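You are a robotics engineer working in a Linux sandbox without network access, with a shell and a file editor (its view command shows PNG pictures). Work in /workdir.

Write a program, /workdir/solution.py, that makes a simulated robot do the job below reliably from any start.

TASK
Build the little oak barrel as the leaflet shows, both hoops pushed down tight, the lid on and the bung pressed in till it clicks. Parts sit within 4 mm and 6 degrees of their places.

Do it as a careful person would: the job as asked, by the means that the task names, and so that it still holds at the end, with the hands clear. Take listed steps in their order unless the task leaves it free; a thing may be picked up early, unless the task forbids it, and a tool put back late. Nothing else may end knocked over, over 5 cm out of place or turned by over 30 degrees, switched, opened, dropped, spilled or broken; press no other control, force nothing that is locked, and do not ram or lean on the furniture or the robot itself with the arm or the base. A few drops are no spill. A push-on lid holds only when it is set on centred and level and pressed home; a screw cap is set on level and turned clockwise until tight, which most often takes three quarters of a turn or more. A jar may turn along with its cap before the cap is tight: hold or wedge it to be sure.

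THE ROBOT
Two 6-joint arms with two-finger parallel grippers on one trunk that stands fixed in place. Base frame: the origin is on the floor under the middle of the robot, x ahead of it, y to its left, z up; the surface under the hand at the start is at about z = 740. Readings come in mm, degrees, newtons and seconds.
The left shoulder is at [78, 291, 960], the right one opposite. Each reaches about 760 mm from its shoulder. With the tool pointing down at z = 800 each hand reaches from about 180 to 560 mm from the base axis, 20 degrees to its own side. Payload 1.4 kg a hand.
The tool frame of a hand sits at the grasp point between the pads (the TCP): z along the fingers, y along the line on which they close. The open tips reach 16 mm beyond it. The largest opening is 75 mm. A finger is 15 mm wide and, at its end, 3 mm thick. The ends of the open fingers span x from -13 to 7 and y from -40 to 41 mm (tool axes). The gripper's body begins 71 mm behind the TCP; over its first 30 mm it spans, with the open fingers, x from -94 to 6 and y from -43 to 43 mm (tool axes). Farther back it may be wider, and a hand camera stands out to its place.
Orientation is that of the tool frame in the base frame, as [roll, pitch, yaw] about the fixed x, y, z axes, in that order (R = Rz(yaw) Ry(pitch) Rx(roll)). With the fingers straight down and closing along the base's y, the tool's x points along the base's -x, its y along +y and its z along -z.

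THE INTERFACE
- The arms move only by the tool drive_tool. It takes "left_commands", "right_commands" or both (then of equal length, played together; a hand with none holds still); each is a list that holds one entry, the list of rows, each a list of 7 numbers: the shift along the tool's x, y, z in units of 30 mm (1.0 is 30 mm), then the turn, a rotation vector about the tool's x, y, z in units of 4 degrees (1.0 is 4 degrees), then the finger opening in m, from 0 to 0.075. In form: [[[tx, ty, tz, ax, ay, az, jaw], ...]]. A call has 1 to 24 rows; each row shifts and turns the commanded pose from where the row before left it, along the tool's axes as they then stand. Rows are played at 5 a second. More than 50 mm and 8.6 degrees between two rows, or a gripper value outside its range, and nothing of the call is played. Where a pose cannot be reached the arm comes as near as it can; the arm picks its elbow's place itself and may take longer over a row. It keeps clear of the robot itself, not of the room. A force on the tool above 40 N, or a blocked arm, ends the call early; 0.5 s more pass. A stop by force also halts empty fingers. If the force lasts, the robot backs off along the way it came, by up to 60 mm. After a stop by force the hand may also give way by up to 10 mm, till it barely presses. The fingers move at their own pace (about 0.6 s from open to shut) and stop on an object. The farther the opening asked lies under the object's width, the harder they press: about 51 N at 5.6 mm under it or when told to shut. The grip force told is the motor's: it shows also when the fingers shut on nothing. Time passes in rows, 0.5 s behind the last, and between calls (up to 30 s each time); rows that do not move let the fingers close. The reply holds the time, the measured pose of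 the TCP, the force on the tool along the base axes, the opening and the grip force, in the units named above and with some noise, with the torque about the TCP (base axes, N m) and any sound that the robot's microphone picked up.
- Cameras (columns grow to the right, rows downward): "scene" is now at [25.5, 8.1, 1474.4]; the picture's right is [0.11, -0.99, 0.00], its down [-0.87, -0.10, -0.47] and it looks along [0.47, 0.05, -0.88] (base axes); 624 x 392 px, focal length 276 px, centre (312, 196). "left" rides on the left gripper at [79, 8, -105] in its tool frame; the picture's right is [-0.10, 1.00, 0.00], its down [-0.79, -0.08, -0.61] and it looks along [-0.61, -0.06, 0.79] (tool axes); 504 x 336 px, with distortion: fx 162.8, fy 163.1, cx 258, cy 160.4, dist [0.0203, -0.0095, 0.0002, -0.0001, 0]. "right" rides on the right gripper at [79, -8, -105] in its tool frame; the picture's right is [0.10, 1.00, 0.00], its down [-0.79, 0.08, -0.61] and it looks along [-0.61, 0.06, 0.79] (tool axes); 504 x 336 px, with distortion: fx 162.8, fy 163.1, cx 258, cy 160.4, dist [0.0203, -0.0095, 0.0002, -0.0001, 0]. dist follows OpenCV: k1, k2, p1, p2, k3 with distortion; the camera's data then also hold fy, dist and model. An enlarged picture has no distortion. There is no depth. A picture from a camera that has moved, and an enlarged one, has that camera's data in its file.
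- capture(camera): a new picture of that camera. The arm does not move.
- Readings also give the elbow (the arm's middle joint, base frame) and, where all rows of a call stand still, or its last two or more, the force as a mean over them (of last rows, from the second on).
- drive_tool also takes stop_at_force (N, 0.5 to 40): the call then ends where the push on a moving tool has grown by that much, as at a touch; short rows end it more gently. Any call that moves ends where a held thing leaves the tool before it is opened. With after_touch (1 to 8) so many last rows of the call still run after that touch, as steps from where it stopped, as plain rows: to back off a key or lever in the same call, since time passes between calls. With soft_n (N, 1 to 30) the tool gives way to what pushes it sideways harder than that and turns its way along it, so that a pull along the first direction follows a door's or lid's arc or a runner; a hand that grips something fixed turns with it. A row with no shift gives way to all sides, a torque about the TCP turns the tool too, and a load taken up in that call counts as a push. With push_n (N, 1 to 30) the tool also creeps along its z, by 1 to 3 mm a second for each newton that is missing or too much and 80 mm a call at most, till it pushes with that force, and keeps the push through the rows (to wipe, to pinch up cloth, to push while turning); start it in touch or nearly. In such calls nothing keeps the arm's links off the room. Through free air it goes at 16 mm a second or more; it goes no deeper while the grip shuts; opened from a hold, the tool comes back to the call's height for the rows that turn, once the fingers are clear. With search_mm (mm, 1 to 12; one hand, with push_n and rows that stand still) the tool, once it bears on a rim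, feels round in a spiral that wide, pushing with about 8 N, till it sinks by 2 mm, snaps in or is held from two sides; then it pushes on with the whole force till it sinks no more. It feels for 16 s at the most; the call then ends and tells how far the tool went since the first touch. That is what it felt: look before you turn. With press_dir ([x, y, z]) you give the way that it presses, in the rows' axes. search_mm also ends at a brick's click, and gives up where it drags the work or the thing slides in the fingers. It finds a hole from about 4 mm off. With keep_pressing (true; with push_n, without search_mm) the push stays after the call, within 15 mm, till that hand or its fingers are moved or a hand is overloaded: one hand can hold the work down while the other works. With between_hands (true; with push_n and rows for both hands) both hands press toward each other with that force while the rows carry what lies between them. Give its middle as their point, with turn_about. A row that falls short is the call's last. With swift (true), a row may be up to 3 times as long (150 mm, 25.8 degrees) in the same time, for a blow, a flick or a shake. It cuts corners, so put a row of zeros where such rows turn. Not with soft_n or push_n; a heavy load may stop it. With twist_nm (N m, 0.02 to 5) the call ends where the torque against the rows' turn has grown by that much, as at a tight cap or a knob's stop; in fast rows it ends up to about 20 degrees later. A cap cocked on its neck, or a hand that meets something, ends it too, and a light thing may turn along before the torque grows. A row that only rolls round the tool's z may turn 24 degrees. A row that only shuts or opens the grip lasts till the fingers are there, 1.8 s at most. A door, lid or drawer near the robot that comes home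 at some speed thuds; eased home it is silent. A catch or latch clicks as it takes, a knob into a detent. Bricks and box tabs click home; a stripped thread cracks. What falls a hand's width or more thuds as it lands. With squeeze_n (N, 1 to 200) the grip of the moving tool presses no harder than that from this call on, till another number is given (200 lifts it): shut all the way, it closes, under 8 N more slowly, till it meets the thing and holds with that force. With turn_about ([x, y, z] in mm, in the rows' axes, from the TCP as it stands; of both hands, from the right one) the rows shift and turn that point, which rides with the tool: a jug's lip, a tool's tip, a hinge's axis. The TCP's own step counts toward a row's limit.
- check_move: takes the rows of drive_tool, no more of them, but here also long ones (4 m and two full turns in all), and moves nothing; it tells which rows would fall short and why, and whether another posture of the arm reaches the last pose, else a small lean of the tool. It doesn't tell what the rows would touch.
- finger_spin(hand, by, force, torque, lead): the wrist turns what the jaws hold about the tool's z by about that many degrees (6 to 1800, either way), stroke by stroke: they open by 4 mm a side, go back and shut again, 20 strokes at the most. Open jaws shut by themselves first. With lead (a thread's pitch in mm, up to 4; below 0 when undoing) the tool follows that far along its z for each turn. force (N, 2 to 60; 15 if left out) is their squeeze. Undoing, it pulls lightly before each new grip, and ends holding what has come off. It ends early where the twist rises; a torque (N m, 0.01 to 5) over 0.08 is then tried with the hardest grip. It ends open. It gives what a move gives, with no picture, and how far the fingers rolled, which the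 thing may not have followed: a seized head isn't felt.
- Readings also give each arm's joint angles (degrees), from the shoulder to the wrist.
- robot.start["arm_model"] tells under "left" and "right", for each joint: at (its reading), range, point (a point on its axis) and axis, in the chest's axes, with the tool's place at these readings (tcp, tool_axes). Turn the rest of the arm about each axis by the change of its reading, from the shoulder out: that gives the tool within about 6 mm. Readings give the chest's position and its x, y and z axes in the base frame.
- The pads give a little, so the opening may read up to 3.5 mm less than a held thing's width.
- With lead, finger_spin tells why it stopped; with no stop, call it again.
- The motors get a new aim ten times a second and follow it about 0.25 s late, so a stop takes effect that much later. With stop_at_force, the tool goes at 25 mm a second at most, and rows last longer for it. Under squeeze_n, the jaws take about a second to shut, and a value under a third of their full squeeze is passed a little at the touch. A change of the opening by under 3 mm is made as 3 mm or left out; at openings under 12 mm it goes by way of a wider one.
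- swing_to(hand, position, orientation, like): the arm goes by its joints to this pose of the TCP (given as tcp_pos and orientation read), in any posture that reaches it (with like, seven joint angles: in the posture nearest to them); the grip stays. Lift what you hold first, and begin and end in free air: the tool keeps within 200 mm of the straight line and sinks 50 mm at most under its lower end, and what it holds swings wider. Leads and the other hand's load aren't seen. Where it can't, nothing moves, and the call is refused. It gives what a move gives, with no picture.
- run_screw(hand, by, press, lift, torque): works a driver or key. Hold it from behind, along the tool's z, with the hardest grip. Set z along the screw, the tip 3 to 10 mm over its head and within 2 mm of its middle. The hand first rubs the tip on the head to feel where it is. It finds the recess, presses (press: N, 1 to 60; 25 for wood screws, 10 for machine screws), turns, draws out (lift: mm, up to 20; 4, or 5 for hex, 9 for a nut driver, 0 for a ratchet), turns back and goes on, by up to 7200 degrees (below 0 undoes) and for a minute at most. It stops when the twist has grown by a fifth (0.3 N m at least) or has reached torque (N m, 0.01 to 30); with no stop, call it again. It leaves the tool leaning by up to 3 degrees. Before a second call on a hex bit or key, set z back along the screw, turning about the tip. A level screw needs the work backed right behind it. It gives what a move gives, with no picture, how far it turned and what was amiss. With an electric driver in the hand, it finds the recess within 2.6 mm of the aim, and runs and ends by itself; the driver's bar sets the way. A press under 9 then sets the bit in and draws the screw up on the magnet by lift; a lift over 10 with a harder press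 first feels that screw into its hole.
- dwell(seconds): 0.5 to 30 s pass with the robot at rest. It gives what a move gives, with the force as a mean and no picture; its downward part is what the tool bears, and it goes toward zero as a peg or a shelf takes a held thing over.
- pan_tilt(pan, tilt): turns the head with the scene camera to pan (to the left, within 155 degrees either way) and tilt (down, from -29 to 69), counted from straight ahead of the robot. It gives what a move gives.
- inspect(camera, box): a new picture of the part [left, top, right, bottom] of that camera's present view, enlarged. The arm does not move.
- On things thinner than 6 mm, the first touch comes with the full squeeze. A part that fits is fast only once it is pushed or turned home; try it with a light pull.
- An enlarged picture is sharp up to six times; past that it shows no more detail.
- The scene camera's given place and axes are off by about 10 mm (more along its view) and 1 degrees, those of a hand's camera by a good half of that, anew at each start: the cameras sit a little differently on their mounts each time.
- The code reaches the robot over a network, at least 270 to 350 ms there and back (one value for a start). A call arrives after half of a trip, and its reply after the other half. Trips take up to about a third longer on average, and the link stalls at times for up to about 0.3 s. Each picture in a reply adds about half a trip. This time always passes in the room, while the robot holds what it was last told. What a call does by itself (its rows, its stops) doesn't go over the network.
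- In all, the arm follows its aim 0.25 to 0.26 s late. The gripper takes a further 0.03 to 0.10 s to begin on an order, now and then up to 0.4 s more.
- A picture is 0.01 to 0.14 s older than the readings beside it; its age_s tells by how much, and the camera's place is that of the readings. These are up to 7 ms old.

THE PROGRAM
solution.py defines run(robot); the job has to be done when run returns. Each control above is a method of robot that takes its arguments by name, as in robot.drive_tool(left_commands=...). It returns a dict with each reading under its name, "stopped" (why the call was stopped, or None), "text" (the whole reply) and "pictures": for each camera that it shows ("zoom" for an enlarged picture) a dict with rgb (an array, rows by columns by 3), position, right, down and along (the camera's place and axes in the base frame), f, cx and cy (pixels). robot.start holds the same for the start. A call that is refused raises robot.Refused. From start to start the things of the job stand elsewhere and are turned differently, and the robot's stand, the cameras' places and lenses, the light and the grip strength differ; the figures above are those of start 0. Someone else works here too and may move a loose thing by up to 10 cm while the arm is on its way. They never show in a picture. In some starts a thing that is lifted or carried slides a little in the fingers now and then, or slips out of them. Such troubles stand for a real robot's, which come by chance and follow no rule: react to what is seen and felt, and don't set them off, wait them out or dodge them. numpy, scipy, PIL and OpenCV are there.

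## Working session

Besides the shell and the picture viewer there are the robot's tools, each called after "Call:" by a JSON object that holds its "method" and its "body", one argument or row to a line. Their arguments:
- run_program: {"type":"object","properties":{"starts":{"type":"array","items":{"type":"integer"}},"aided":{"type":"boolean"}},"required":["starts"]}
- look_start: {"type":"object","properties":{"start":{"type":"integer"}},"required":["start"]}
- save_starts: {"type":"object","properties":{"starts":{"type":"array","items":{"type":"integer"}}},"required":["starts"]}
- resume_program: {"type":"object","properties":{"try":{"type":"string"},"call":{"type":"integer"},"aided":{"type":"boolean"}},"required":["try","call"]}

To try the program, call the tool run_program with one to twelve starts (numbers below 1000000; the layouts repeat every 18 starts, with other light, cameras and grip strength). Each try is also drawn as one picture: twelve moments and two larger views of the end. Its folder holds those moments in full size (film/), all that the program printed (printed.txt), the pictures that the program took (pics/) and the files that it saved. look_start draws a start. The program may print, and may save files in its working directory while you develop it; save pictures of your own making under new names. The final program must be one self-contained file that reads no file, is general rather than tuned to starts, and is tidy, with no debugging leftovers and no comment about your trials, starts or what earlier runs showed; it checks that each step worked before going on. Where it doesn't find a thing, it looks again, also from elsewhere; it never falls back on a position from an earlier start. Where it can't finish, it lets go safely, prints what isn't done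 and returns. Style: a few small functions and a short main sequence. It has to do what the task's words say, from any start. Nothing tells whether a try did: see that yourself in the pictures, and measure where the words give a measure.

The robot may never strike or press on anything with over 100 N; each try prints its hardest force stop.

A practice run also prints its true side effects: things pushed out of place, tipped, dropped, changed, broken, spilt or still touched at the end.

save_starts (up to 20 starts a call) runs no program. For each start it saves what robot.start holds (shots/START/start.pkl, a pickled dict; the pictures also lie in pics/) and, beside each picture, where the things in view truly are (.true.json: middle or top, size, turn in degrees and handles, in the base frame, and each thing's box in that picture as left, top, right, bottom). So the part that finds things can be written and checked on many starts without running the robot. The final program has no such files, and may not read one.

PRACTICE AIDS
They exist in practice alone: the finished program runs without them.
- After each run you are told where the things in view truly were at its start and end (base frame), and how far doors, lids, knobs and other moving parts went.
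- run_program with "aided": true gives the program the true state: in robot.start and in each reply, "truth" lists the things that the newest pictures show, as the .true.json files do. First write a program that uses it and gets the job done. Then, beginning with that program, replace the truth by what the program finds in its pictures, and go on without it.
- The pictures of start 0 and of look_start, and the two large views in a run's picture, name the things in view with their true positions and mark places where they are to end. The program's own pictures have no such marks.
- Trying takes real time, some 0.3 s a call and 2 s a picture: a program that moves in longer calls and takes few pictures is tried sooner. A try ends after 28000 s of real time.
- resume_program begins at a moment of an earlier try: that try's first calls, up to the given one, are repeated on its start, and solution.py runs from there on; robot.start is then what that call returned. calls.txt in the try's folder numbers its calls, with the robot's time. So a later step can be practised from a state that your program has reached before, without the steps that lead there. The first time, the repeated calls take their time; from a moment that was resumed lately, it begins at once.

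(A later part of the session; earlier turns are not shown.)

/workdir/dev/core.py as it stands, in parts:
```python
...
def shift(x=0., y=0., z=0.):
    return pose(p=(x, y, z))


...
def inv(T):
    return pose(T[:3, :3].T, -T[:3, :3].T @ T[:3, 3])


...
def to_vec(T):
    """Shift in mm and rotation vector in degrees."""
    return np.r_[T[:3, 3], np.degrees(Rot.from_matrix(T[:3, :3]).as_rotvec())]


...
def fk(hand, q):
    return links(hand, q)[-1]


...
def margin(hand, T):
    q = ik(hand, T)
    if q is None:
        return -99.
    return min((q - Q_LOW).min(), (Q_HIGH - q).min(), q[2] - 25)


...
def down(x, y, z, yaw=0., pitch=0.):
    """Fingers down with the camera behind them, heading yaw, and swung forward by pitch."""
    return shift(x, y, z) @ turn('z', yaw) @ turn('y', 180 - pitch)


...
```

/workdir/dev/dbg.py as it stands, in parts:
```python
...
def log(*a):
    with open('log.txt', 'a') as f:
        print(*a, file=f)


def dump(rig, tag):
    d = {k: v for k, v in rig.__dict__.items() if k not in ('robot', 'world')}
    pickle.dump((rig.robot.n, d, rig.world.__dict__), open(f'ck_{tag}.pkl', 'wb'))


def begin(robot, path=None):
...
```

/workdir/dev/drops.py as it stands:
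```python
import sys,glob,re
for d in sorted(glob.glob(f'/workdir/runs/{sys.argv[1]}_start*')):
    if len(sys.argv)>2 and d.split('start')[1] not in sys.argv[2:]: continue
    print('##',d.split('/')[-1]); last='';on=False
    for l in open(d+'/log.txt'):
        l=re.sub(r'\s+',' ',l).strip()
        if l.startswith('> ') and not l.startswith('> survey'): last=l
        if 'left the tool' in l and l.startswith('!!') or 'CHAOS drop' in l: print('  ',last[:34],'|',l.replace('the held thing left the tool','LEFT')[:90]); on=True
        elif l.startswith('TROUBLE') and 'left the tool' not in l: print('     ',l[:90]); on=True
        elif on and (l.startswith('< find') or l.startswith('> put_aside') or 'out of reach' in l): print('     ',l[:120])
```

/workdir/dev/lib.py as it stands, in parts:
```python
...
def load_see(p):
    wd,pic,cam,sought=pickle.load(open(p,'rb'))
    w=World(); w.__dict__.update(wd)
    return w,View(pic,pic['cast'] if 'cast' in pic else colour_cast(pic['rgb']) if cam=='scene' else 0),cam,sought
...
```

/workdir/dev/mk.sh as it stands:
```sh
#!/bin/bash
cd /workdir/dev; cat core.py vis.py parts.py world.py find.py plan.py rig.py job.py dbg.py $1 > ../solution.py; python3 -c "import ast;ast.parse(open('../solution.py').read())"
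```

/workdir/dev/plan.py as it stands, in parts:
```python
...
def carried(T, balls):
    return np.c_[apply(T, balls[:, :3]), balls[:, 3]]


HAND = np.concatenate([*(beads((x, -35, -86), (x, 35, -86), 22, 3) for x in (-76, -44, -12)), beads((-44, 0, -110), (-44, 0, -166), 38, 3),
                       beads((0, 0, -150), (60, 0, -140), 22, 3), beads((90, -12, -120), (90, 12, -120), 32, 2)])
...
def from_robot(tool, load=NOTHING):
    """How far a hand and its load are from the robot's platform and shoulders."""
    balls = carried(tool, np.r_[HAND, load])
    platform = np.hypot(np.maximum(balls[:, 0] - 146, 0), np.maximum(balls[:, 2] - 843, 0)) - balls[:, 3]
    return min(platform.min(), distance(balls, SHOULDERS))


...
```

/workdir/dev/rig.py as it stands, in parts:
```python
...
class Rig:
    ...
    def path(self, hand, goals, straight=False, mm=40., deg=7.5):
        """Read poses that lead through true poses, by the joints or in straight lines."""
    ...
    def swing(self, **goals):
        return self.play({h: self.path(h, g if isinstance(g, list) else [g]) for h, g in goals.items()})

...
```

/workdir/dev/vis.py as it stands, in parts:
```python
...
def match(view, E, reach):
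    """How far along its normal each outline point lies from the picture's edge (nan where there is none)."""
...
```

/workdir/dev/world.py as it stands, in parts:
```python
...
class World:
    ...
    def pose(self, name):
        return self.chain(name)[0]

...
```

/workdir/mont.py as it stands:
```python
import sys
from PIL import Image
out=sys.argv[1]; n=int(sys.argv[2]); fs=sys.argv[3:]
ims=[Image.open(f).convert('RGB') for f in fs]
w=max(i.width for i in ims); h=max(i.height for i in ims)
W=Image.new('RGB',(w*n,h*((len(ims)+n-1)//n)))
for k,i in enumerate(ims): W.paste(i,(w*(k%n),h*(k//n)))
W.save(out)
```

```bash
cd /workdir/runs; sed -n '18,52p' 038_start1024/log.txt | cut -c1-170; grep -E "touch|short" 038_start1024/log.txt | cut -c1-130 | tail -12
```

```text
  [9] left camera: foot 61/17, lid 88/26, large 73/11, small 82/22, s0 56/19, s1 96/10, s3 79/8, s4 100/14, s5 100/11, s6 59/25, s7 88/22, left 98/7
  [10] right camera: foot 62/12, lid 87/7, large 88/20, s0 97/9, s1 71/15, s2 82/5, s6 99/6, bung 79/4, right 93/10
  [12] left camera: foot 68/11, lid 93/14, large 86/7, small 100/6, s0 60/11, s1 99/8, s2 60/14, s3 58/7, s6 29/12, bung 82/15, left 97, right 81/11
  [13] right camera: foot 65/5, lid 94/4, large 83/8, small 76/11, s0 100/5, s1 77/6, s3 47/7, s4 89/9, s5 30/8, s6 100/5, s7 86/10, right 91
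  [15] left camera: large 86/5, small 100/5, s1 71/5, s3 44/5, s4 100/5, s5 100/5, s7 99/5, left 97
  [16] right camera: foot 68/4, lid 93/5, s0 58/4, s2 79/4, s6 99/4, bung 73/5, right 97
== foot [17] t=34.3
> put_aside stave 0
> take stave 0 21.2 right [9. 0. 1.]
  [19] right camera: foot 20/4, s0 98/4, s2 27/5, s6 79/4, right 91
  [21] right camera: foot 50, s0 99, s2 41, s6 74, right 96
    [22] right [ 284.3 -120.7  761. ] short [ 0.5 -1.   0.8] F [0.3, -0.1, 0.9] gap 66.9
    [23] right [ 283.9 -120.2  761.1] short  F [-0.3, 0.0, 0.8] gap 47.5
  [25] right camera: foot 67, lid 67, s0 92, s2 48, s6 86
> put_down stave 0 [ 300. -140.  751.]
  [27] right camera: foot 75, lid 64, s0 93, s2 47, s6 86
    [29] right [ 296.7 -140.1  761.6] short [-1.1 -1.1  1.6] F [0.1, -0.7, 1.9] gap 47.5
    [30] right [ 296.8 -140.1  761.1] short  F [-0.4, -0.7, 1.7] gap 66.5
  [32] right camera: foot 58, s0 99, s2 26, s6 98, right 93
> put_aside stave 1
> take stave 1 22.0 left [ 9.  0. -1.]
  [35] left camera: s0 100, s1 100, s3 87, left 88
   !! [36] left hand out of reach, approached as far as the arm can: row 2 (row 2: the arm would meet the robot's body; short by 6.0 mm and 0.0 degrees)
  [37] left camera: s0 93, s1 100, s3 89, left 95
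   !! [38] left hand out of reach, approached as far as the arm can: row 1 (row 1: the arm would meet the robot's body; short by 4.0 mm and 0.0 degrees)
    [38] left [277.3  73.  807.4] short [-1.3  0.4 46.7] F [-0.1, 0.6, 0.6] gap 66.1
   !! [39] left hand out of reach, approached as far as the arm can: row 1 (row 1: the arm would meet the robot's body; short by 5.0 mm and 0.0 degrees)
    [39] left [277.3  73.  807.4] short [-1.3  0.4 46.7] F [0.2, 0.5, 0.3] gap 66.1
TROUBLE [39] something is in the way of the left hand
> survey
  [48] scene: lid 98, s2 86, s6 80, bung 92
  [48] scene: small 88, s4 100, s5 94, s7 98
  [48] scene: foot 76, large 82, s0 100, s1 100, s3 64
== foot [49] t=89.2
> put_aside stave 1
   !! [87] left hand out of reach, approached as far as the arm can: row 1 (row 1: the arm would meet the robot's body; short by 5
    [87] left [279.3  72.9 796.6] short [ 0.5  0.4 36. ] F [-0.9, 0.9, 1.3] gap 66.1
   !! [100] left hand out of reach, approached as far as the arm can: row 3 (row 3: the arm would meet the robot's body; short by 
   !! [102] left hand out of reach, approached as far as the arm can: row 1 (row 1: the arm would meet the robot's body; short by 
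    [102] left [278.1  71.7 806.3] short [-0.6 -0.7 45.7] F [-0.6, 0.4, 0.9] gap 66.1
   !! [103] left hand out of reach, approached as far as the arm can: row 1 (row 1: the arm would meet the robot's body; short by 
    [103] left [278.   71.8 806.3] short [-0.6 -0.6 45.7] F [-0.5, 0.1, 1.5] gap 66.1
   !! [116] left hand out of reach, approached as far as the arm can: row 3 (row 3: the arm would meet the robot's body; short by 
   !! [118] left hand out of reach, approached as far as the arm can: row 1 (row 1: the arm would meet the robot's body; short by 
    [118] left [278.7  73.5 808.1] short [ 0.   1.1 47.5] F [-0.4, -0.3, 0.2] gap 66.1
   !! [119] left hand out of reach, approached as far as the arm can: row 1 (row 1: the arm would meet the robot's body; short by 
    [119] left [278.7  73.6 808. ] short [ 0.   1.2 47.4] F [-0.8, 0.5, 0.2] gap 66.1
```

```bash
cd /workdir/runs; grep -c "meet the robot" */log.txt | grep -v ":0" | tr '\n' ' '; cd ../dev; cat > b1.py <<'PY'
import sys,re,os
exec(open('lib.py').read())
for run in sorted(glob.glob('/workdir/runs/0[23]*')):
    if not os.path.exists(run+'/log.txt'): continue
    for l in open(run+'/log.txt'):
        m=re.match(r'\s+!! \[(\d+)\] (left|right) hand out of reach.*robot.s body; short by ([\d.]+)',l)
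        if m and os.path.exists(f'{run}/see{int(m[1])+1:03d}.pkl'):
            w,v,cam,_=load_see(f'{run}/see{int(m[1])+1:03d}.pkl'); h=m[2]
            R=fk(h,w.q[h]); T=w.pose(h)
            balls=carried(R,HAND)
            plat=np.hypot(np.maximum(balls[:, 0] - 146, 0), np.maximum(balls[:, 2] - 843, 0)) - balls[:, 3]
            print(run[-13:],m[1],h,m[3],'read',round(from_robot(R)),'true',round(from_robot(T)),'ball',plat.argmin(),balls[plat.argmin()].round(),'q',w.q[h].round(),R[:3,3].round(),T[:3,3].round())
PY
python3 b1.py
```

```text
014_start4/log.txt:39 022_start1/log.txt:1 030_start2/log.txt:1 038_start1024/log.txt:18 038_start1051/log.txt:2 038_start1055/log.txt:18 ns/030_start2 386 right 12.0 read 173 true 170 ball 2 [  46.   13. 1071.   22.] q [ 96.   2. 100.  57. 126. -80.] [ 159.   52. 1059.] [ 169.   43. 1045.]
038_start1024 36 left 6.0 read 44 true 50 ball 0 [189.  49. 893.  22.] q [ 56.  21. 122.  36.  91. -87.] [273.  65. 809.] [278.  73. 808.]
038_start1024 52 left 11.0 read 44 true 50 ball 0 [188.  48. 894.  22.] q [ 56.  20. 122.  36.  91. -87.] [273.  64. 811.] [278.  73. 809.]
038_start1024 68 left 9.0 read 45 true 50 ball 0 [187.  49. 896.  22.] q [ 57.  20. 122.  36.  91. -87.] [272.  65. 812.] [277.  72. 810.]
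038_start1024 84 left 10.0 read 37 true 43 ball 0 [190.  49. 882.  22.] q [ 56.  22. 123.  33.  91. -87.] [275.  65. 799.] [280.  73. 797.]
038_start1024 100 left 8.0 read 43 true 48 ball 0 [189.  48. 893.  22.] q [ 56.  21. 122.  36.  91. -87.] [273.  64. 809.] [278.  72. 807.]
038_start1024 116 left 10.0 read 45 true 50 ball 0 [189.  50. 894.  22.] q [ 56.  20. 122.  36.  91. -87.] [274.  65. 811.] [279.  73. 809.]
038_start1051 430 left 16.0 read 100 true 100 ball 6 [175.   3. 962.  22.] q [ 60.  14. 114.  56.  86.  60.] [155.  41. 878.] [162.  25. 877.]
038_start1051 490 left 15.0 read 98 true 98 ball 6 [178.  -6. 959.  22.] q [ 61.  21. 104.  68.  91.  56.] [161.  48. 884.] [167.  32. 879.]
038_start1055 359 left 14.0 read 48 true 52 ball 8 [186. 424. 900.  22.] q [-42.   4. 142.  34.  93.  43.] [216. 413. 812.] [227. 415. 815.]
038_start1055 375 left 9.0 read 49 true 57 ball 8 [184. 423. 909.  22.] q [-42.   2. 141.  37.  94.  43.] [212. 412. 821.] [221. 413. 824.]
038_start1055 391 left 8.0 read 49 true 57 ball 8 [184. 424. 909.  22.] q [-42.   2. 141.  37.  94.  43.] [213. 413. 820.] [221. 414. 824.]
038_start1055 407 left 9.0 read 49 true 57 ball 8 [184. 423. 909.  22.] q [-42.   2. 141.  37.  94.  43.] [213. 411. 820.] [221. 412. 824.]
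038_start1055 423 left 8.0 read 49 true 56 ball 8 [184. 424. 908.  22.] q [-42.   2. 141.  37.  94.  43.] [213. 413. 820.] [221. 414. 824.]
038_start1055 439 left 9.0 read 49 true 57 ball 8 [183. 424. 910.  22.] q [-42.   2. 141.  38.  94.  43.] [212. 413. 822.] [220. 414. 826.]
```

```bash
cd /workdir/dev; cat > probe.py <<'PY'

def run(robot):
    rig = begin(robot)
    rig.swing(left=down(310, 340, 960), right=down(150, -560, 990, -70, 10))
    rng = np.random.default_rng(0)
    out = []
    A = rig.read['left']
    while len(out) < 700:
        T = down(rng.uniform(170, 310), rng.uniform(-60, 560), 750, rng.uniform(-180, 180), rng.choice([0, 0, -8, -15, 15, 30, 40, -30]))
        path = [shift(z=z) @ T for z in np.arange(168, -1, -8)]
        if min(margin('left', P) for P in path[::7]) < 3:
            continue
        path = [A, shift(330 - path[0][0, 3], 0, 20) @ path[0], *path]
        rows = [[*map(float, to_vec(inv(a) @ b) / [30, 30, 30, 4, 4, 4]), .066] for a, b in zip(path, path[1:])]
        try:
            r = robot.check_move(left_commands=[rows])
        except robot.Refused as e:
            out.append((T, 'REFUSED ' + str(e)))
            continue
        out.append((T, r['text']))
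    pickle.dump(out, open('probe.pkl', 'wb'))
    for T, t in out[:5]:
        print(T[:3, 3], t[:400])
PY
./mk.sh probe.py; python3 drops.py 038 1042 1051 1055 1025 | cut -c1-150 | uniq | head -70
```

```text
## 038_start1025
   > take bung 19.5 right [-5. 2. 34. | !! [449] CHAOS drop of bung row 1/5 at [330.5, -15.1, 950.8]
      < find scene bung 0.66 None [476.7 42.8 754. ] x [-0. -0.1 -1. ] z [-0. -1. 0.1]
      < find left camera bung 0.55 NOT FOUND
      TROUBLE [464] the bung is not where it was
      < find scene bung 0.64 None [477. 42.8 754. ] x [-0. -0.1 -1. ] z [-0.1 -1. 0.1]
      < find left camera bung 0.55 NOT FOUND
      TROUBLE [477] the bung is not where it was
      < find scene bung 0.65 None [477. 42.9 754. ] x [-0. -0.1 -1. ] z [-0. -1. 0.1]
      < find left camera bung 0.55 NOT FOUND
      TROUBLE [490] the bung is not where it was
      < find scene bung 0.63 None [477.1 42.9 754. ] x [-0. -0.1 -1. ] z [-0.1 -1. 0.1]
      < find left camera bung 0.55 NOT FOUND
      TROUBLE [503] the bung is not where it was
      < find scene bung 0.68 None [476.9 43. 754. ] x [-0. -0.1 -1. ] z [-0. -1. 0.1]
      < find left camera bung 0.55 NOT FOUND
      TROUBLE [516] the bung is not where it was
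## 038_start1042
   > put_down stave 5 [ 500. -340. 75 | !! [27] CHAOS drop of stave 5 row 4/17 at [452.9, -114.2, 864.7]
      < find scene stave 5 0.99 None [380.7 -9.3 751.3] x [-0. 0. 1.] z [-0.5 -0.9 -0. ]
      > put_aside stave 5
      < find right camera stave 5 0.89 None [384.8 70.4 751.3] x [ 0. -0. 1.] z [-0.5 -0.8 -0. ]
      TROUBLE [44] the stave is not where it was
      > put_aside stave 5
   > insert stave 0 270 | !! [210] CHAOS drop of stave 0 row 1/9 at [355.4, -111.1, 968.3]
      < find scene stave 0 0.80 None [ 374.2 -234. 751. ] x [-0. 0. -1.] z [ 0.1 -1. -0. ]
      TROUBLE [228] something is in the way of the right hand
      TROUBLE [244] something is in the way of the right hand
      TROUBLE [260] something is in the way of the right hand
      TROUBLE [276] something is in the way of the right hand
      TROUBLE [292] something is in the way of the right hand
## 038_start1051
   > take stave 0 21.2 right [9. 0. 1 | !! [24] stopped in row 6 (right hand): LEFT
      < find scene stave 0 0.98 None [298.4 -69. 751.2] x [0. 0. 1.] z [-1. 0.2 0. ]
      > put_aside bung
      > put_aside stave 0
   > take stave 3 21.2 right [9. 0. 1 | !! [125] stopped in row 4 (right hand): LEFT
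      < find scene stave 3 0.98 None [ 290.6 -140.1 751.2] x [0. 0. 1.] z [-1. 0.1 0. ]
   > insert stave 7 135 | !! [328] CHAOS drop of stave 7 row 3/5 at [258.2, 26.4, 923.7]
      < find scene stave 7 0.55 NOT FOUND
      < find left camera stave 7 0.55 NOT FOUND
      < find right camera stave 7 0.55 NOT FOUND
      < find left camera stave 7 0.55 NOT FOUND
      < find right camera stave 7 0.55 NOT FOUND
   > take stave 6 19.6 right [ 9. -0. | !! [359] stopped in row 6 (right hand): LEFT
      < find scene stave 6 0.79 None [ 276. -208.3 751.2] x [0. 0. 1.] z [-1. 0.1 -0. ]
      < find scene stave 7 0.55 NOT FOUND
      < find left camera stave 7 0.55 NOT FOUND
      < find right camera stave 7 0.55 NOT FOUND
      < find left camera stave 7 0.55 NOT FOUND
      < find right camera stave 7 0.55 NOT FOUND
      TROUBLE [416] a stave is missing
      < find scene stave 7 0.55 NOT FOUND
      < find left camera stave 7 0.61 None [210.9 31.4 751. ] x [-0. -0. -1.] z [ 1. 0.1 -0. ]
      !! [430] left hand out of reach, approached as far as the arm can: row 10 (row 10: the arm would meet the robot's body; 
      < find left camera stave 7 0.55 NOT FOUND
      TROUBLE [432] the stave is not where it was
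      < find scene stave 7 0.55 NOT FOUND
      < find left camera stave 7 0.55 NOT FOUND
      < find right camera stave 7 0.55 NOT FOUND
      < find left camera stave 7 0.55 NOT FOUND
      < find right camera stave 7 0.55 NOT FOUND
      TROUBLE [454] a stave is missing
      < find scene stave 7 0.55 NOT FOUND
      < find left camera stave 7 0.55 NOT FOUND
      < find right camera stave 7 0.55 NOT FOUND
      < find left camera stave 7 0.55 NOT FOUND
      < find right camera stave 7 0.55 NOT FOUND
      TROUBLE [476] a stave is missing
      < find scene stave 7 0.55 NOT FOUND
```

Call:
{"method": "run_program", "body": {
  "starts": [16]
}}

```text
start 16: the program ran to its end; ended at 215 s after 701 calls; force stops 0; side effects: none; picture: runs/039_start16/film.png
truly, at the start (base frame, mm): barrel foot middle [456.0, -64.0, 752.0], turned -99.0 degrees; oak stave middle [275.0, 69.0, 751.0], turned -118.0 degrees; oak stave middle [281.0, -121.0, 751.0], turned -174.0 degrees; oak stave middle [252.0, -234.0, 751.0], turned -172.0 degrees; oak stave middle [263.0, -309.0, 751.0], turned 155.0 degrees; oak stave middle [257.0, 191.0, 751.0], turned -159.0 degrees; oak stave middle [266.0, 302.0, 751.0], turned -151.0 degrees; oak stave middle [275.0, 373.0, 751.0], turned 122.0 degrees; oak stave middle [335.0, 510.0, 751.0], turned 160.0 degrees; large hoop middle [460.0, 216.0, 748.0], turned 161.0 degrees; small hoop middle [541.0, 484.0, 748.0], turned 24.0 degrees; barrel lid middle [454.0, -238.0, 755.0], turned 68.0 degrees; cork bung middle [296.0, -391.0, 755.0], turned -96.0 degrees; barrel leaflet middle [664.0, 4.0, 873.0], turned -93.0 degrees
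truly, at the end (base frame, mm): barrel foot middle [456.0, -64.0, 752.0], turned -99.0 degrees; oak stave middle [275.0, 69.0, 751.0], turned -118.0 degrees; oak stave middle [281.0, -121.0, 751.0], turned -174.0 degrees; oak stave middle [252.0, -234.0, 751.0], turned -172.0 degrees; oak stave middle [263.0, -309.0, 751.0], turned 155.0 degrees; oak stave middle [257.0, 191.0, 751.0], turned -159.0 degrees; oak stave middle [266.0, 302.0, 751.0], turned -151.0 degrees; oak stave middle [275.0, 373.0, 751.0], turned 122.0 degrees; oak stave middle [335.0, 510.0, 751.0], turned 160.0 degrees; large hoop middle [460.0, 216.0, 748.0], turned 161.0 degrees; small hoop middle [541.0, 484.0, 748.0], turned 24.0 degrees; barrel lid middle [454.0, -238.0, 755.0], turned 68.0 degrees; cork bung middle [296.0, -391.0, 755.0], turned -96.0 degrees; folded teal t-shirt middle [353.0, -681.0, 771.0], turned -89.0 degrees; folded teal t-shirt middle [344.0, -678.0, 750.0], turned -91.0 degrees
[259.2 107.3 750. ] left hand would fall short: row 1, 2, 16, 17, 18, 19, 20, 21, 22, 23 (row 1: joint 6 at its end (1 is at the shoulder); short by 6.0 mm and 6.0 degrees; no clear posture reaches the last pose from here; it does with the tool turned by [8.0, 13.0, 0.0] degrees about the base axes)
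[283.9 505.9 750. ] every row is in reach
[187.4 355.8 750. ] left hand would fall short: row 8, 9, 10, 11, 12, 13, 14, 15, 16, 17, 18, 19, 20, 21, 22, 23 (row 8: the arm would meet the robot's body; short by 8.0 mm and 0.0 degrees; no clear posture reaches the last pose from here; it does with the tool turned by [-4.0, 30.0, -3.0] degrees about the base axes)
[266.  343.3 750. ] every row is in reach
[188.9 387.3 750. ] every row is in reach
```

```bash
cd /workdir/runs; grep -A22 "TROUBLE \[210\]" 038_start1042/log.txt | cut -c1-150 | tail -14;  grep -A24 "CHAOS drop" 038_start1055/log.txt | grep -E "CHAOS drop|find|take|!!|TROUBLE" | cut -c1-140; python3 ../mont.py /tmp/a.png 3 038_start1042/o{219,222,224}.jpg 038_start1051/o{337,340}.jpg 038_start1025/o460.jpg; ls 038_start1042/o2[12]* 038_start1051/o3[34]* 038_start1025/o4[56]* | tr '\n' ' '
```

```text
== staves [222] t=402.5
> take stave 0 11.7 right [-6.  0.  1.]
  [224] right camera: lid 88, s1 69, s6 81, s0 77, right 100
  [226] right camera: lid 92, s1 93, s6 93, s0 65, right 97
   !! [227] stopped in row 5 (right hand): touch
    [227] right [ 373.9 -236.5  773.4] short [-0.7 -1.3 16.2] F [0.5, 1.0, 0.8] gap 66.4
   !! [228] stopped in row 3 (right hand): touch
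    [228] right [ 374.1 -236.6  773. ] short [-0.5 -1.5 15.8] F [0.3, 1.6, 3.1] gap 66.4
TROUBLE [228] something is in the way of the right hand
> survey
< follow_barrel 0.88 [329.2  -0.6 739.    0.4  -0.1  22.6]
  [237] scene: lid 83, s1 87, s6 81, bung 86, s0 99
  [237] scene: small 92, s3 100, s7 100
  [237] scene: foot 67, large 87, s2 99, s4 98, s5 87
   !! [73] CHAOS drop of stave 5 row 4/6 at [257.2, 161.6, 826.9]
TROUBLE [73] CHAOS the held thing left the tool
< find scene stave 5 0.81 None [259.1 153.1 751.3] x [-0. -0.  1.] z [-1. -0. -0.]
> take stave 5 14.3 left [ 9. -0. -0.]
   !! [150] CHAOS drop of stave 7 row 1/10 at [384.9, -13.9, 913.8]
TROUBLE [150] CHAOS the held thing left the tool
   !! [157] stopped in row 8 (left hand): touch
< find scene stave 5 0.80 None [224.6 415.  751.2] x [-0. -0.  1.] z [0. 1. 0.]
< find scene stave 7 0.55 NOT FOUND
< find left camera stave 7 0.63 None [ 347.3 -110.4  751.2] x [ 0. -0.  1.] z [-0.3 -0.9 -0. ]
> take stave 0 19.6 left [ 9. -0. -0.]
038_start1025/o460.jpg 038_start1025/o463.jpg 038_start1042/o221.jpg 038_start1042/o224.jpg 038_start1042/o226.jpg 038_start1051/o339.jpg 038_start1051/o342.jpg 038_start1051/o345.jpg 038_start1051/o348.jpg Traceback (most recent call last):
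  File "/workdir/runs/../mont.py", line 4, in <module>
    ims=[Image.open(f).convert('RGB') for f in fs]
         ~~~~~~~~~~^^^
    fp = builtins.open(filename, "rb")
FileNotFoundError: [Errno 2] No such file or directory: '038_start1042/o219.jpg'
```

```bash
cd /workdir/dev; wc -l core.py vis.py parts.py world.py find.py plan.py rig.py job.py main.py head.py; cat final.sh mk.sh; cat main.py; cat core.py
```

```text
  106 core.py
  131 vis.py
   44 parts.py
  186 world.py
  196 find.py
  244 plan.py
  114 rig.py
  463 job.py
   14 main.py
    0 head.py
 1498 total
#!/bin/bash
cd /workdir/dev; cat head.py core.py vis.py parts.py world.py find.py plan.py rig.py job.py main.py | grep -v '# dev$' > ../solution.py; python3 undefined.py ../solution.py; wc ../solution.py
#!/bin/bash
cd /workdir/dev; cat core.py vis.py parts.py world.py find.py plan.py rig.py job.py dbg.py $1 > ../solution.py; python3 -c "import ast;ast.parse(open('../solution.py').read())"


def run(robot):
    rig = Rig(robot)
    try:
        survey(rig)
        calibrate(rig)
        build(rig)
        for hand in SIDE:
            let_go(rig, hand)
        rest_hands(rig)
    except (Trouble, robot.Refused) as trouble:
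        print(f'Stopped: {trouble}')
    print('Not done: ' + ', '.join(undone(rig)) if undone(rig) else 'The barrel is built.')
import numpy as np
import cv2
from scipy.spatial.distance import cdist
from scipy.spatial.transform import Rotation as Rot

SIDE = {'left': 1, 'right': -1}
Q_LOW = np.array([-148, -88, 2, -88, 2, -118.])
Q_HIGH = np.array([173, 118, 175, 88, 178, 118.])
TABLE = 740.


def unit(v):
    v = np.asarray(v, float)
    return v / np.linalg.norm(v, axis=-1, keepdims=True)


def pose(R=np.eye(3), p=(0, 0, 0)):
    T = np.eye(4)
    T[:3, :3], T[:3, 3] = R, p
    return T


def shift(x=0., y=0., z=0.):
    return pose(p=(x, y, z))


def turn(axis, degrees):
    c, s = np.cos(np.radians(degrees)), np.sin(np.radians(degrees))
    i, j = {'x': (1, 2), 'y': (2, 0), 'z': (0, 1)}[axis]
    T = np.eye(4)
    T[i, i], T[i, j], T[j, i], T[j, j] = c, -s, s, c
    return T


def inv(T):
    return pose(T[:3, :3].T, -T[:3, :3].T @ T[:3, 3])


def apply(T, points):
    return np.asarray(points, float) @ T[:3, :3].T + T[:3, 3]


def to_vec(T):
    """Shift in mm and rotation vector in degrees."""
    return np.r_[T[:3, 3], np.degrees(Rot.from_matrix(T[:3, :3]).as_rotvec())]


def from_vec(v):
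    return pose(cv2.Rodrigues(np.radians(np.asarray(v[3:6], float)))[0], v[:3])


def links(hand, q):
    s = SIDE[hand]
    shoulder = shift(60, 300 * s, 960) @ turn('z', -s * q[0]) @ shift(20)
    elbow = shoulder @ turn('y', q[1]) @ shift(z=264)
    wrist = elbow @ turn('y', q[2]) @ shift(-60, 0, 245)
    palm = wrist @ turn('y', q[3]) @ shift(z=74) @ turn('x', s * (90 - q[4])) @ turn('z', -s * q[5])
    return shoulder, elbow, wrist, palm, palm @ shift(44, 0, 166.3)


def fk(hand, q):
    return links(hand, q)[-1]


def ik(hand, T):
    s = SIDE[hand]
    w = apply(T, (-44, 0, -166.3)) - (60, 300 * s, 960)
    yaw = np.degrees(np.arctan2(w[1], w[0]))
    z = turn('z', -yaw)[:3, :3] @ T[:3, 2]
    pitch = np.arctan2(z[0], z[2]) % (2 * np.pi)
    r, h = np.hypot(w[0], w[1]) - 20 - 74 * np.sin(pitch), w[2] - 74 * np.cos(pitch)
    fore, d = np.hypot(60, 245), np.hypot(r, h)
    c = (d * d - 264 ** 2 - fore ** 2) / (2 * 264 * fore)
    if abs(c) > 1:
        return None
    bend = np.arccos(c)
    q2 = np.degrees(np.arctan2(r, h) - np.arctan2(fore * np.sin(bend), 264 + fore * np.cos(bend)))
    q3 = np.degrees(bend + np.arctan2(60, 245))
    q = np.array([-s * yaw, q2, q3, np.degrees(pitch) - q2 - q3, 90 + s * np.degrees(np.arcsin(z[1])), 0])
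    x = fk(hand, q)[:3, :3].T @ T[:3, 0]
    q[5] = -s * np.degrees(np.arctan2(x[1], x[0]))
    return q


def margin(hand, T):
    q = ik(hand, T)
    if q is None:
        return -99.
    return min((q - Q_LOW).min(), (Q_HIGH - q).min(), q[2] - 25)


def cam_in_tool(hand):
    s = SIDE[hand]
    along = unit([-.609, -.0597 * s, .791])
    right = unit(np.cross(np.cross(along, [-.0976 * s, .995, 0]), along))
    return pose(np.c_[right, np.cross(along, right), along], (79, 8 * s, -105.5))


def down(x, y, z, yaw=0., pitch=0.):
    """Fingers down with the camera behind them, heading yaw, and swung forward by pitch."""
    return shift(x, y, z) @ turn('z', yaw) @ turn('y', 180 - pitch)


def between(A, B, t):
    v = to_vec(inv(A) @ B)
    return A @ from_vec(v * t)
```

```bash
cd /workdir/dev; cat plan.py
```

```text
MIRROR = np.diag([1., -1, 1, 1])
OTHER = {'left': 'right', 'right': 'left'}
SITE = shift(330, 0, TABLE)
NOTHING = np.zeros((0, 4))
MEETINGS = [shift(330, 140, 950) @ turn('z', 105) @ turn('y', -40) @ turn('x', -10),
            shift(283, 115, 927) @ turn('z', 72) @ turn('y', -53) @ turn('x', -12)]


def mirrored(T, side):
    return T if side > 0 else MIRROR @ T @ MIRROR


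def beads(a, b, r, n):
    return np.c_[np.linspace(a, b, n), np.full(n, r)]


def carried(T, balls):
    return np.c_[apply(T, balls[:, :3]), balls[:, 3]]


HAND = np.concatenate([*(beads((x, -35, -86), (x, 35, -86), 22, 3) for x in (-76, -44, -12)), beads((-44, 0, -110), (-44, 0, -166), 38, 3),
                       beads((0, 0, -150), (60, 0, -140), 22, 3), beads((90, -12, -120), (90, 12, -120), 32, 2)])
SHOULDERS = np.r_[beads((60, 300, 860), (60, 300, 980), 60, 4), beads((60, -300, 860), (60, -300, 980), 60, 4)]
BARREL = np.concatenate([carried(SITE @ turn('z', a), beads((44, 0, 22), (44, 0, 146), 24, 6)) for a in range(0, 360, 30)])


def arm_balls(hand, q, jaw):
    """Balls (x, y, z, radius) that cover the fingers, and balls that cover the rest of the arm."""
    shoulder, elbow, wrist, palm, tool = links(hand, q)
    finger = np.r_[beads((1, jaw / 2 + 1, 11), (0, jaw / 2 + 8, -60), 6, 6), beads((-12, jaw / 2 + 1, -8), (-55, jaw / 2 + 14, -55), 10, 5)]
    return carried(tool, np.r_[finger, finger * (1, -1, 1, 1)]), np.r_[
        carried(tool, HAND), beads(wrist[:3, 3], palm[:3, 3], 45, 3), beads(apply(elbow, (-60, 0, 0)), wrist[:3, 3], 45, 7),
        beads(shoulder[:3, 3], elbow[:3, 3], 50, 6)]


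def part_balls(world, names):
    return np.pad(np.concatenate([np.zeros((0, 3)), *map(world.points, names)]), ((0, 0), (0, 1)), constant_values=2)


def all_but(world, names):
    """Balls over the leaflet and all parts but those named."""
    return np.r_[part_balls(world, [n for n in world.parent if n not in names]), world.leaflet]


def distance(A, B):
    return (cdist(A[:, :3], B[:, :3]) - A[:, 3:] - B[:, 3]).min(initial=999)


def from_robot(tool, load=NOTHING):
    """How far a hand and its load are from the robot's platform and shoulders."""
    balls = carried(tool, np.r_[HAND, load])
    platform = np.hypot(np.maximum(balls[:, 0] - 146, 0), np.maximum(balls[:, 2] - 843, 0)) - balls[:, 3]
    return min(platform.min(), distance(balls, SHOULDERS))


def room(hand, T, jaw, obstacles):
    """How far a hand at T is from the obstacles and the table in mm, or from its joints' ends in degrees, whichever is less."""
    free = margin(hand, T)
    if free < 0:
        return free - 99
    q = ik(hand, T)
    fingers, arm = arm_balls(hand, q, jaw)
    return min(free, from_robot(T), distance(fingers, obstacles) + 14, distance(arm, obstacles), (arm[:, 2] - arm[:, 3]).min() - TABLE)


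def pinch(way, pitch):
    """A hand above the origin, which its fingertips just reach; they close along x, and the hand leans by pitch along y."""
    depth = 7 * np.cos(np.radians(pitch)) + max(np.sin(np.radians(pitch)) * np.array([7.4, -3.5]))
    return shift(z=depth) @ turn('x', 180) @ turn('z', 90 * way) @ turn('y', -pitch) @ shift(1, 0, -9)


def grips(kind, awkward=False):
    """The hand's poses in a part's frame by which it can be taken, the best first. Awkward ones serve only to move it or turn it over."""
    def around(T, step, end=360):
        return [turn('z', a) @ T for a in range(0, end, step)]

    def across(z, roll=0):
        return [shift(x, 0, z) @ turn('z', roll) @ turn('y', a) @ turn('z', 90) for x, a in ((-7, 90), (9.5, -90))]

    rim = {'foot': (55.9, 11, 13.5), 'large hoop': (62, 7, -9.3), 'small hoop': (57.4, 7, -14)}
    pitches, others = (15, 0, 28, 40), (0, 15, -15, 30, -30, 40, -42)
    if kind == 'stave':
        spots, pitches = across(0) + [shift(4.7, -4 * s) @ turn('x', -90 * s) for s in (1, -1)], (0, -8, -15)
        more = spots + [T for roll in (0, 10, -10) for z in (28, -28, 50, -50, 68, -68) for T in across(z, roll)]
    elif kind == 'lid':
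        spots, more = [shift(x, 0, 18) for x in (-32.2, 32.2)], []
    elif kind == 'bung':
        spots, others = around(shift(z=17), 18, 180), (0, 15, 30, 90, 75, 60)
        more = around(shift(z=9) @ turn('x', 180), 18, 180) + [shift(7, 0, 15) @ turn('y', -90)]
    else:
        r, z, lean = rim[kind]
        spots = around(shift(r, 0, z) @ turn('y', lean), 45 if kind == 'foot' else 20)
        more = [T @ shift(z=3) @ turn('x', 180) for T in spots]
    choices = [(T, pitch) for pitch in pitches for T in spots] + [(T, pitch) for pitch in others for T in more] * awkward
    return [T @ pinch(way, pitch) for T, pitch in choices for way in (1, -1)]


def width(kind, grip):
    """What the fingers' gap reads in a grip."""
    if kind == 'stave':
        return .74 * stave_radius(.87 * apply(grip, (0, 0, 9))[2]) if abs(grip[1, 1]) > .7 else 14
    return {'foot': 2.6, 'lid': 11.2, 'bung': 21.7 if reversed_grip(grip) and abs(grip[2, 1]) < .7 else 29.2}.get(kind, 2)


def opening(kind, grip):
    return min(width(kind, grip) + (12.4 if kind == 'foot' else 24), 66.4)


def reversed_grip(grip):
    """Whether a round part is held from below or from the side."""
    return grip[2, 2] > -.6


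def from_above(kind, T, awkward=False):
    """The grips that are open to a part lying at T."""
    return [g for g in grips(kind, awkward) if (T @ g)[2, 2] < -.65 and abs((T @ g)[2, 1]) < (.5 if kind == 'stave' else .3)]


def choose_grip(world, name, hands=SIDE, goals=(), extra=NOTHING, awkward=False):
    """The room, hand and grip with which a part is best taken, so that it can be brought to one of the goals."""
    kind, T = kind_of(name), world.pose(name)
    obstacles = np.r_[all_but(world, [name]), extra]
    usable = from_above(kind, T, awkward)
    options = [(min(room(h, T @ g, opening(kind, g), obstacles), 22) - rank, h, g)
               for h in hands for g, rank in zip(usable, np.linspace(0, 4, len(usable)))]
    best = (-99, None, None)
    for free, hand, grip in sorted(options, key=lambda o: -o[0]):
        if free <= best[0]:
            break
        free = min(free, max((room(hand, G @ grip, 30, NOTHING) for G in goals), default=free),
                   *(room(hand, shift(z=z) @ T @ grip, opening(kind, grip), obstacles) for z in (35, 70)))
        if free > best[0]:
            best = (free, hand, grip)
    return best


def free_spot(world, name):
    """A place on the mat for a part in the hand, where it is out of the way and can be taken again."""
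    kind, T, hand, grip = kind_of(name), world.pose(name), world.parent[name], inv(world.local[name])
    lie = min(lies(kind), key=lambda L: np.linalg.norm(L[2, :3] - T[2, :3]))
    obstacles = np.r_[all_but(world, [name]), BARREL]
    own, mat = carried(inv(T), part_balls(world, [name])), cv2.erode(world.mat, np.ones((41, 41)), borderValue=0)
    again = from_above(kind, lie)[:2] if kind == 'stave' else [grip]
    level = shift(z=TABLE) @ turn('z', to_vec(T @ inv(lie))[5]) @ lie
    spots = [shift(x, y * SIDE[hand]) @ turn('z', a) @ level for x in range(240, 560, 20) for y in range(140, 580, 20) for a in range(-90, 91, 30)]
    for G in sorted(spots, key=lambda G: np.linalg.norm(to_vec(inv(T) @ G))):
        balls = carried(G, own)
        if (on_mat(mat, balls) and distance(balls, obstacles) > 22
                and min(room(hand, shift(z=z) @ G @ grip, opening(kind, grip), obstacles) for z in (0, 70)) > 14
                and max(room(hand, G @ g, opening(kind, g), obstacles) for g in again) > 18):
            return G
    raise Trouble(f'no room to put the {kind} aside')


def face_grip(way):
    """The right hand on the top end of a stave, a finger on each face."""
    return shift(-5.7, 0, 70) @ turn('y', -13) @ turn('x', 180) @ turn('z', 90 * way) @ turn('y', -20) @ shift(5.5)


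def backed(grip, back):
    """A hand drawn back from a grip, along its fingers' middle."""
    return grip @ turn('y', 20) @ shift(z=-back) @ turn('y', -20)


def meeting(world, name, wanted):
    """A pose for a part in one hand, and one of the wanted grips, at which the other hand can take it."""
    kind, giver, held = kind_of(name), world.parent[name], inv(world.local[name])
    taker, own = OTHER[giver], np.pad(POINTS[kind][::3], ((0, 0), (0, 1)), constant_values=10)
    ground = np.r_[BARREL, world.leaflet, all_but(world, [name])[::5]]
    middle = (330, 160 * SIDE[giver], 940)

    def rated(S, grip):
        free = min(margin(giver, S @ held), *(margin(taker, S @ backed(grip, back)) for back in (0, 75)))
        if free < 0:
            return free - 99, S, grip
        others = np.concatenate([*arm_balls(giver, ik(giver, S @ held), opening(kind, held)), ground])
        free = min(room(giver, S @ held, 70, ground), distance(carried(S, own), ground),
                   *(room(taker, S @ backed(grip, back), opening(kind, grip), others) for back in (0, 75)))
        return min(free, 24) - .03 * np.linalg.norm(S[:3, 3] - middle) - 4 * (S @ grip @ cam_in_tool(taker))[2, 2], S, grip

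    merit, random = lambda option: option[0], np.random.default_rng(0)
    best = max((rated(mirrored(S, SIDE[giver]), wanted[0]) for S in MEETINGS), key=merit)
    if best[0] > 10:
        return best[1:]
    hands = [fk(giver, random.uniform(Q_LOW, Q_HIGH)) for _ in range(4000)]
    poses = [S for S in (T @ inv(held) for T in hands) if np.linalg.norm(S[:3, 3] - middle) < 250]
    starts = [rated(pose(S[:3, :3], middle), wanted[i]) for S in poses for i in random.integers(len(wanted), size=8)]
    for found in sorted(starts, key=merit)[-10:]:
        for size in np.linspace(1, .1, 250):
            S = found[1] @ from_vec(size * random.normal(size=6) * [25, 25, 25, 14, 14, 14])
            found = max(found, rated(S, found[2]), rated(found[1], wanted[random.integers(len(wanted))]), key=merit)
        best = max(best, found, key=merit)
    if best[0] < 0:
        raise Trouble(f'no way to pass the {kind} to the other hand')
    return best[1:]


def next_slot(world, giver, count):
    """The slot for the next of the count staves on the giver's side, so that the wall grows in one piece from the far side to the near."""
    free = sorted(free_slots(world), key=lambda a: -SIDE[giver] * heading((world.pose('foot') @ turn('z', a))[:3, 0]))
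    beside = [a for a in free if not {(a + 45) % 360, (a - 45) % 360} <= set(free)]
    return min(beside or free, key=lambda a: abs(free.index(a) + 1 - count))


def raised(T, z):
    return shift(z=max(0, z - T[2, 3])) @ T


def rest(hand):
    return down(310, 340 * SIDE[hand], 960)


def route(world, hand, goal, jaw, vias=()):
    """Poses that take a hand, and what it holds, to a goal by its joints without touching anything."""
    start, held, other = world.pose(hand), world.on(hand), OTHER[hand]
    load = carried(inv(start), part_balls(world, held))
    there = ik(other, world.pose(other))
    obstacles = np.concatenate([all_but(world, held), *arm_balls(other, world.q[other] if there is None else there, world.gap[other])])

    def clear(q):
        balls = np.concatenate([*arm_balls(hand, q, jaw), carried(fk(hand, q), load)])
        return min(distance(balls, obstacles), (balls[:, 2] - balls[:, 3]).min() - TABLE, from_robot(fk(hand, q), load))

    first, last, best = ik(hand, start), ik(hand, goal), (-999, None)
    if last is None:
        raise Trouble(f'the {hand} hand cannot reach {goal[:3, 3].round()}')
    first = world.q[hand] if first is None else first
    enough, random = min(25, clear(first) - 3, clear(last) - 3), np.random.default_rng(0)
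    plain = [[], *([via] for via in vias)]
    for z in (900, 980):
        plain += [[raised(goal, z)], [raised(start, z)], [raised(start, z), raised(goal, z)], [rest(hand)], [raised(start, z), rest(hand), raised(goal, z)]]
    odd = ([fk(hand, first + (last - first) * t + random.normal(0, 16, 6)) for t in stops] for stops in [(.5,), (.3,), (.7,), (.2, .8)] * 100)
    for ways, wanted in ((plain, enough), (odd, min(enough, 10))):
        for way in ways:
            if best[0] >= wanted:
                break
            if all(margin(hand, T) > 6 for T in way):
                Q = [first, *(ik(hand, T) for T in way), last]
                least = min(clear(q) for a, b in zip(Q, Q[1:]) for q in np.linspace(a, b, int(np.abs(b - a).max() / 5) + 2))
                best = max(best, (least, way), key=lambda b: b[0])
    if best[0] < min(enough, 3):
        raise Trouble(f'no clear way for the {hand} hand')
    return [*best[1], goal]
```

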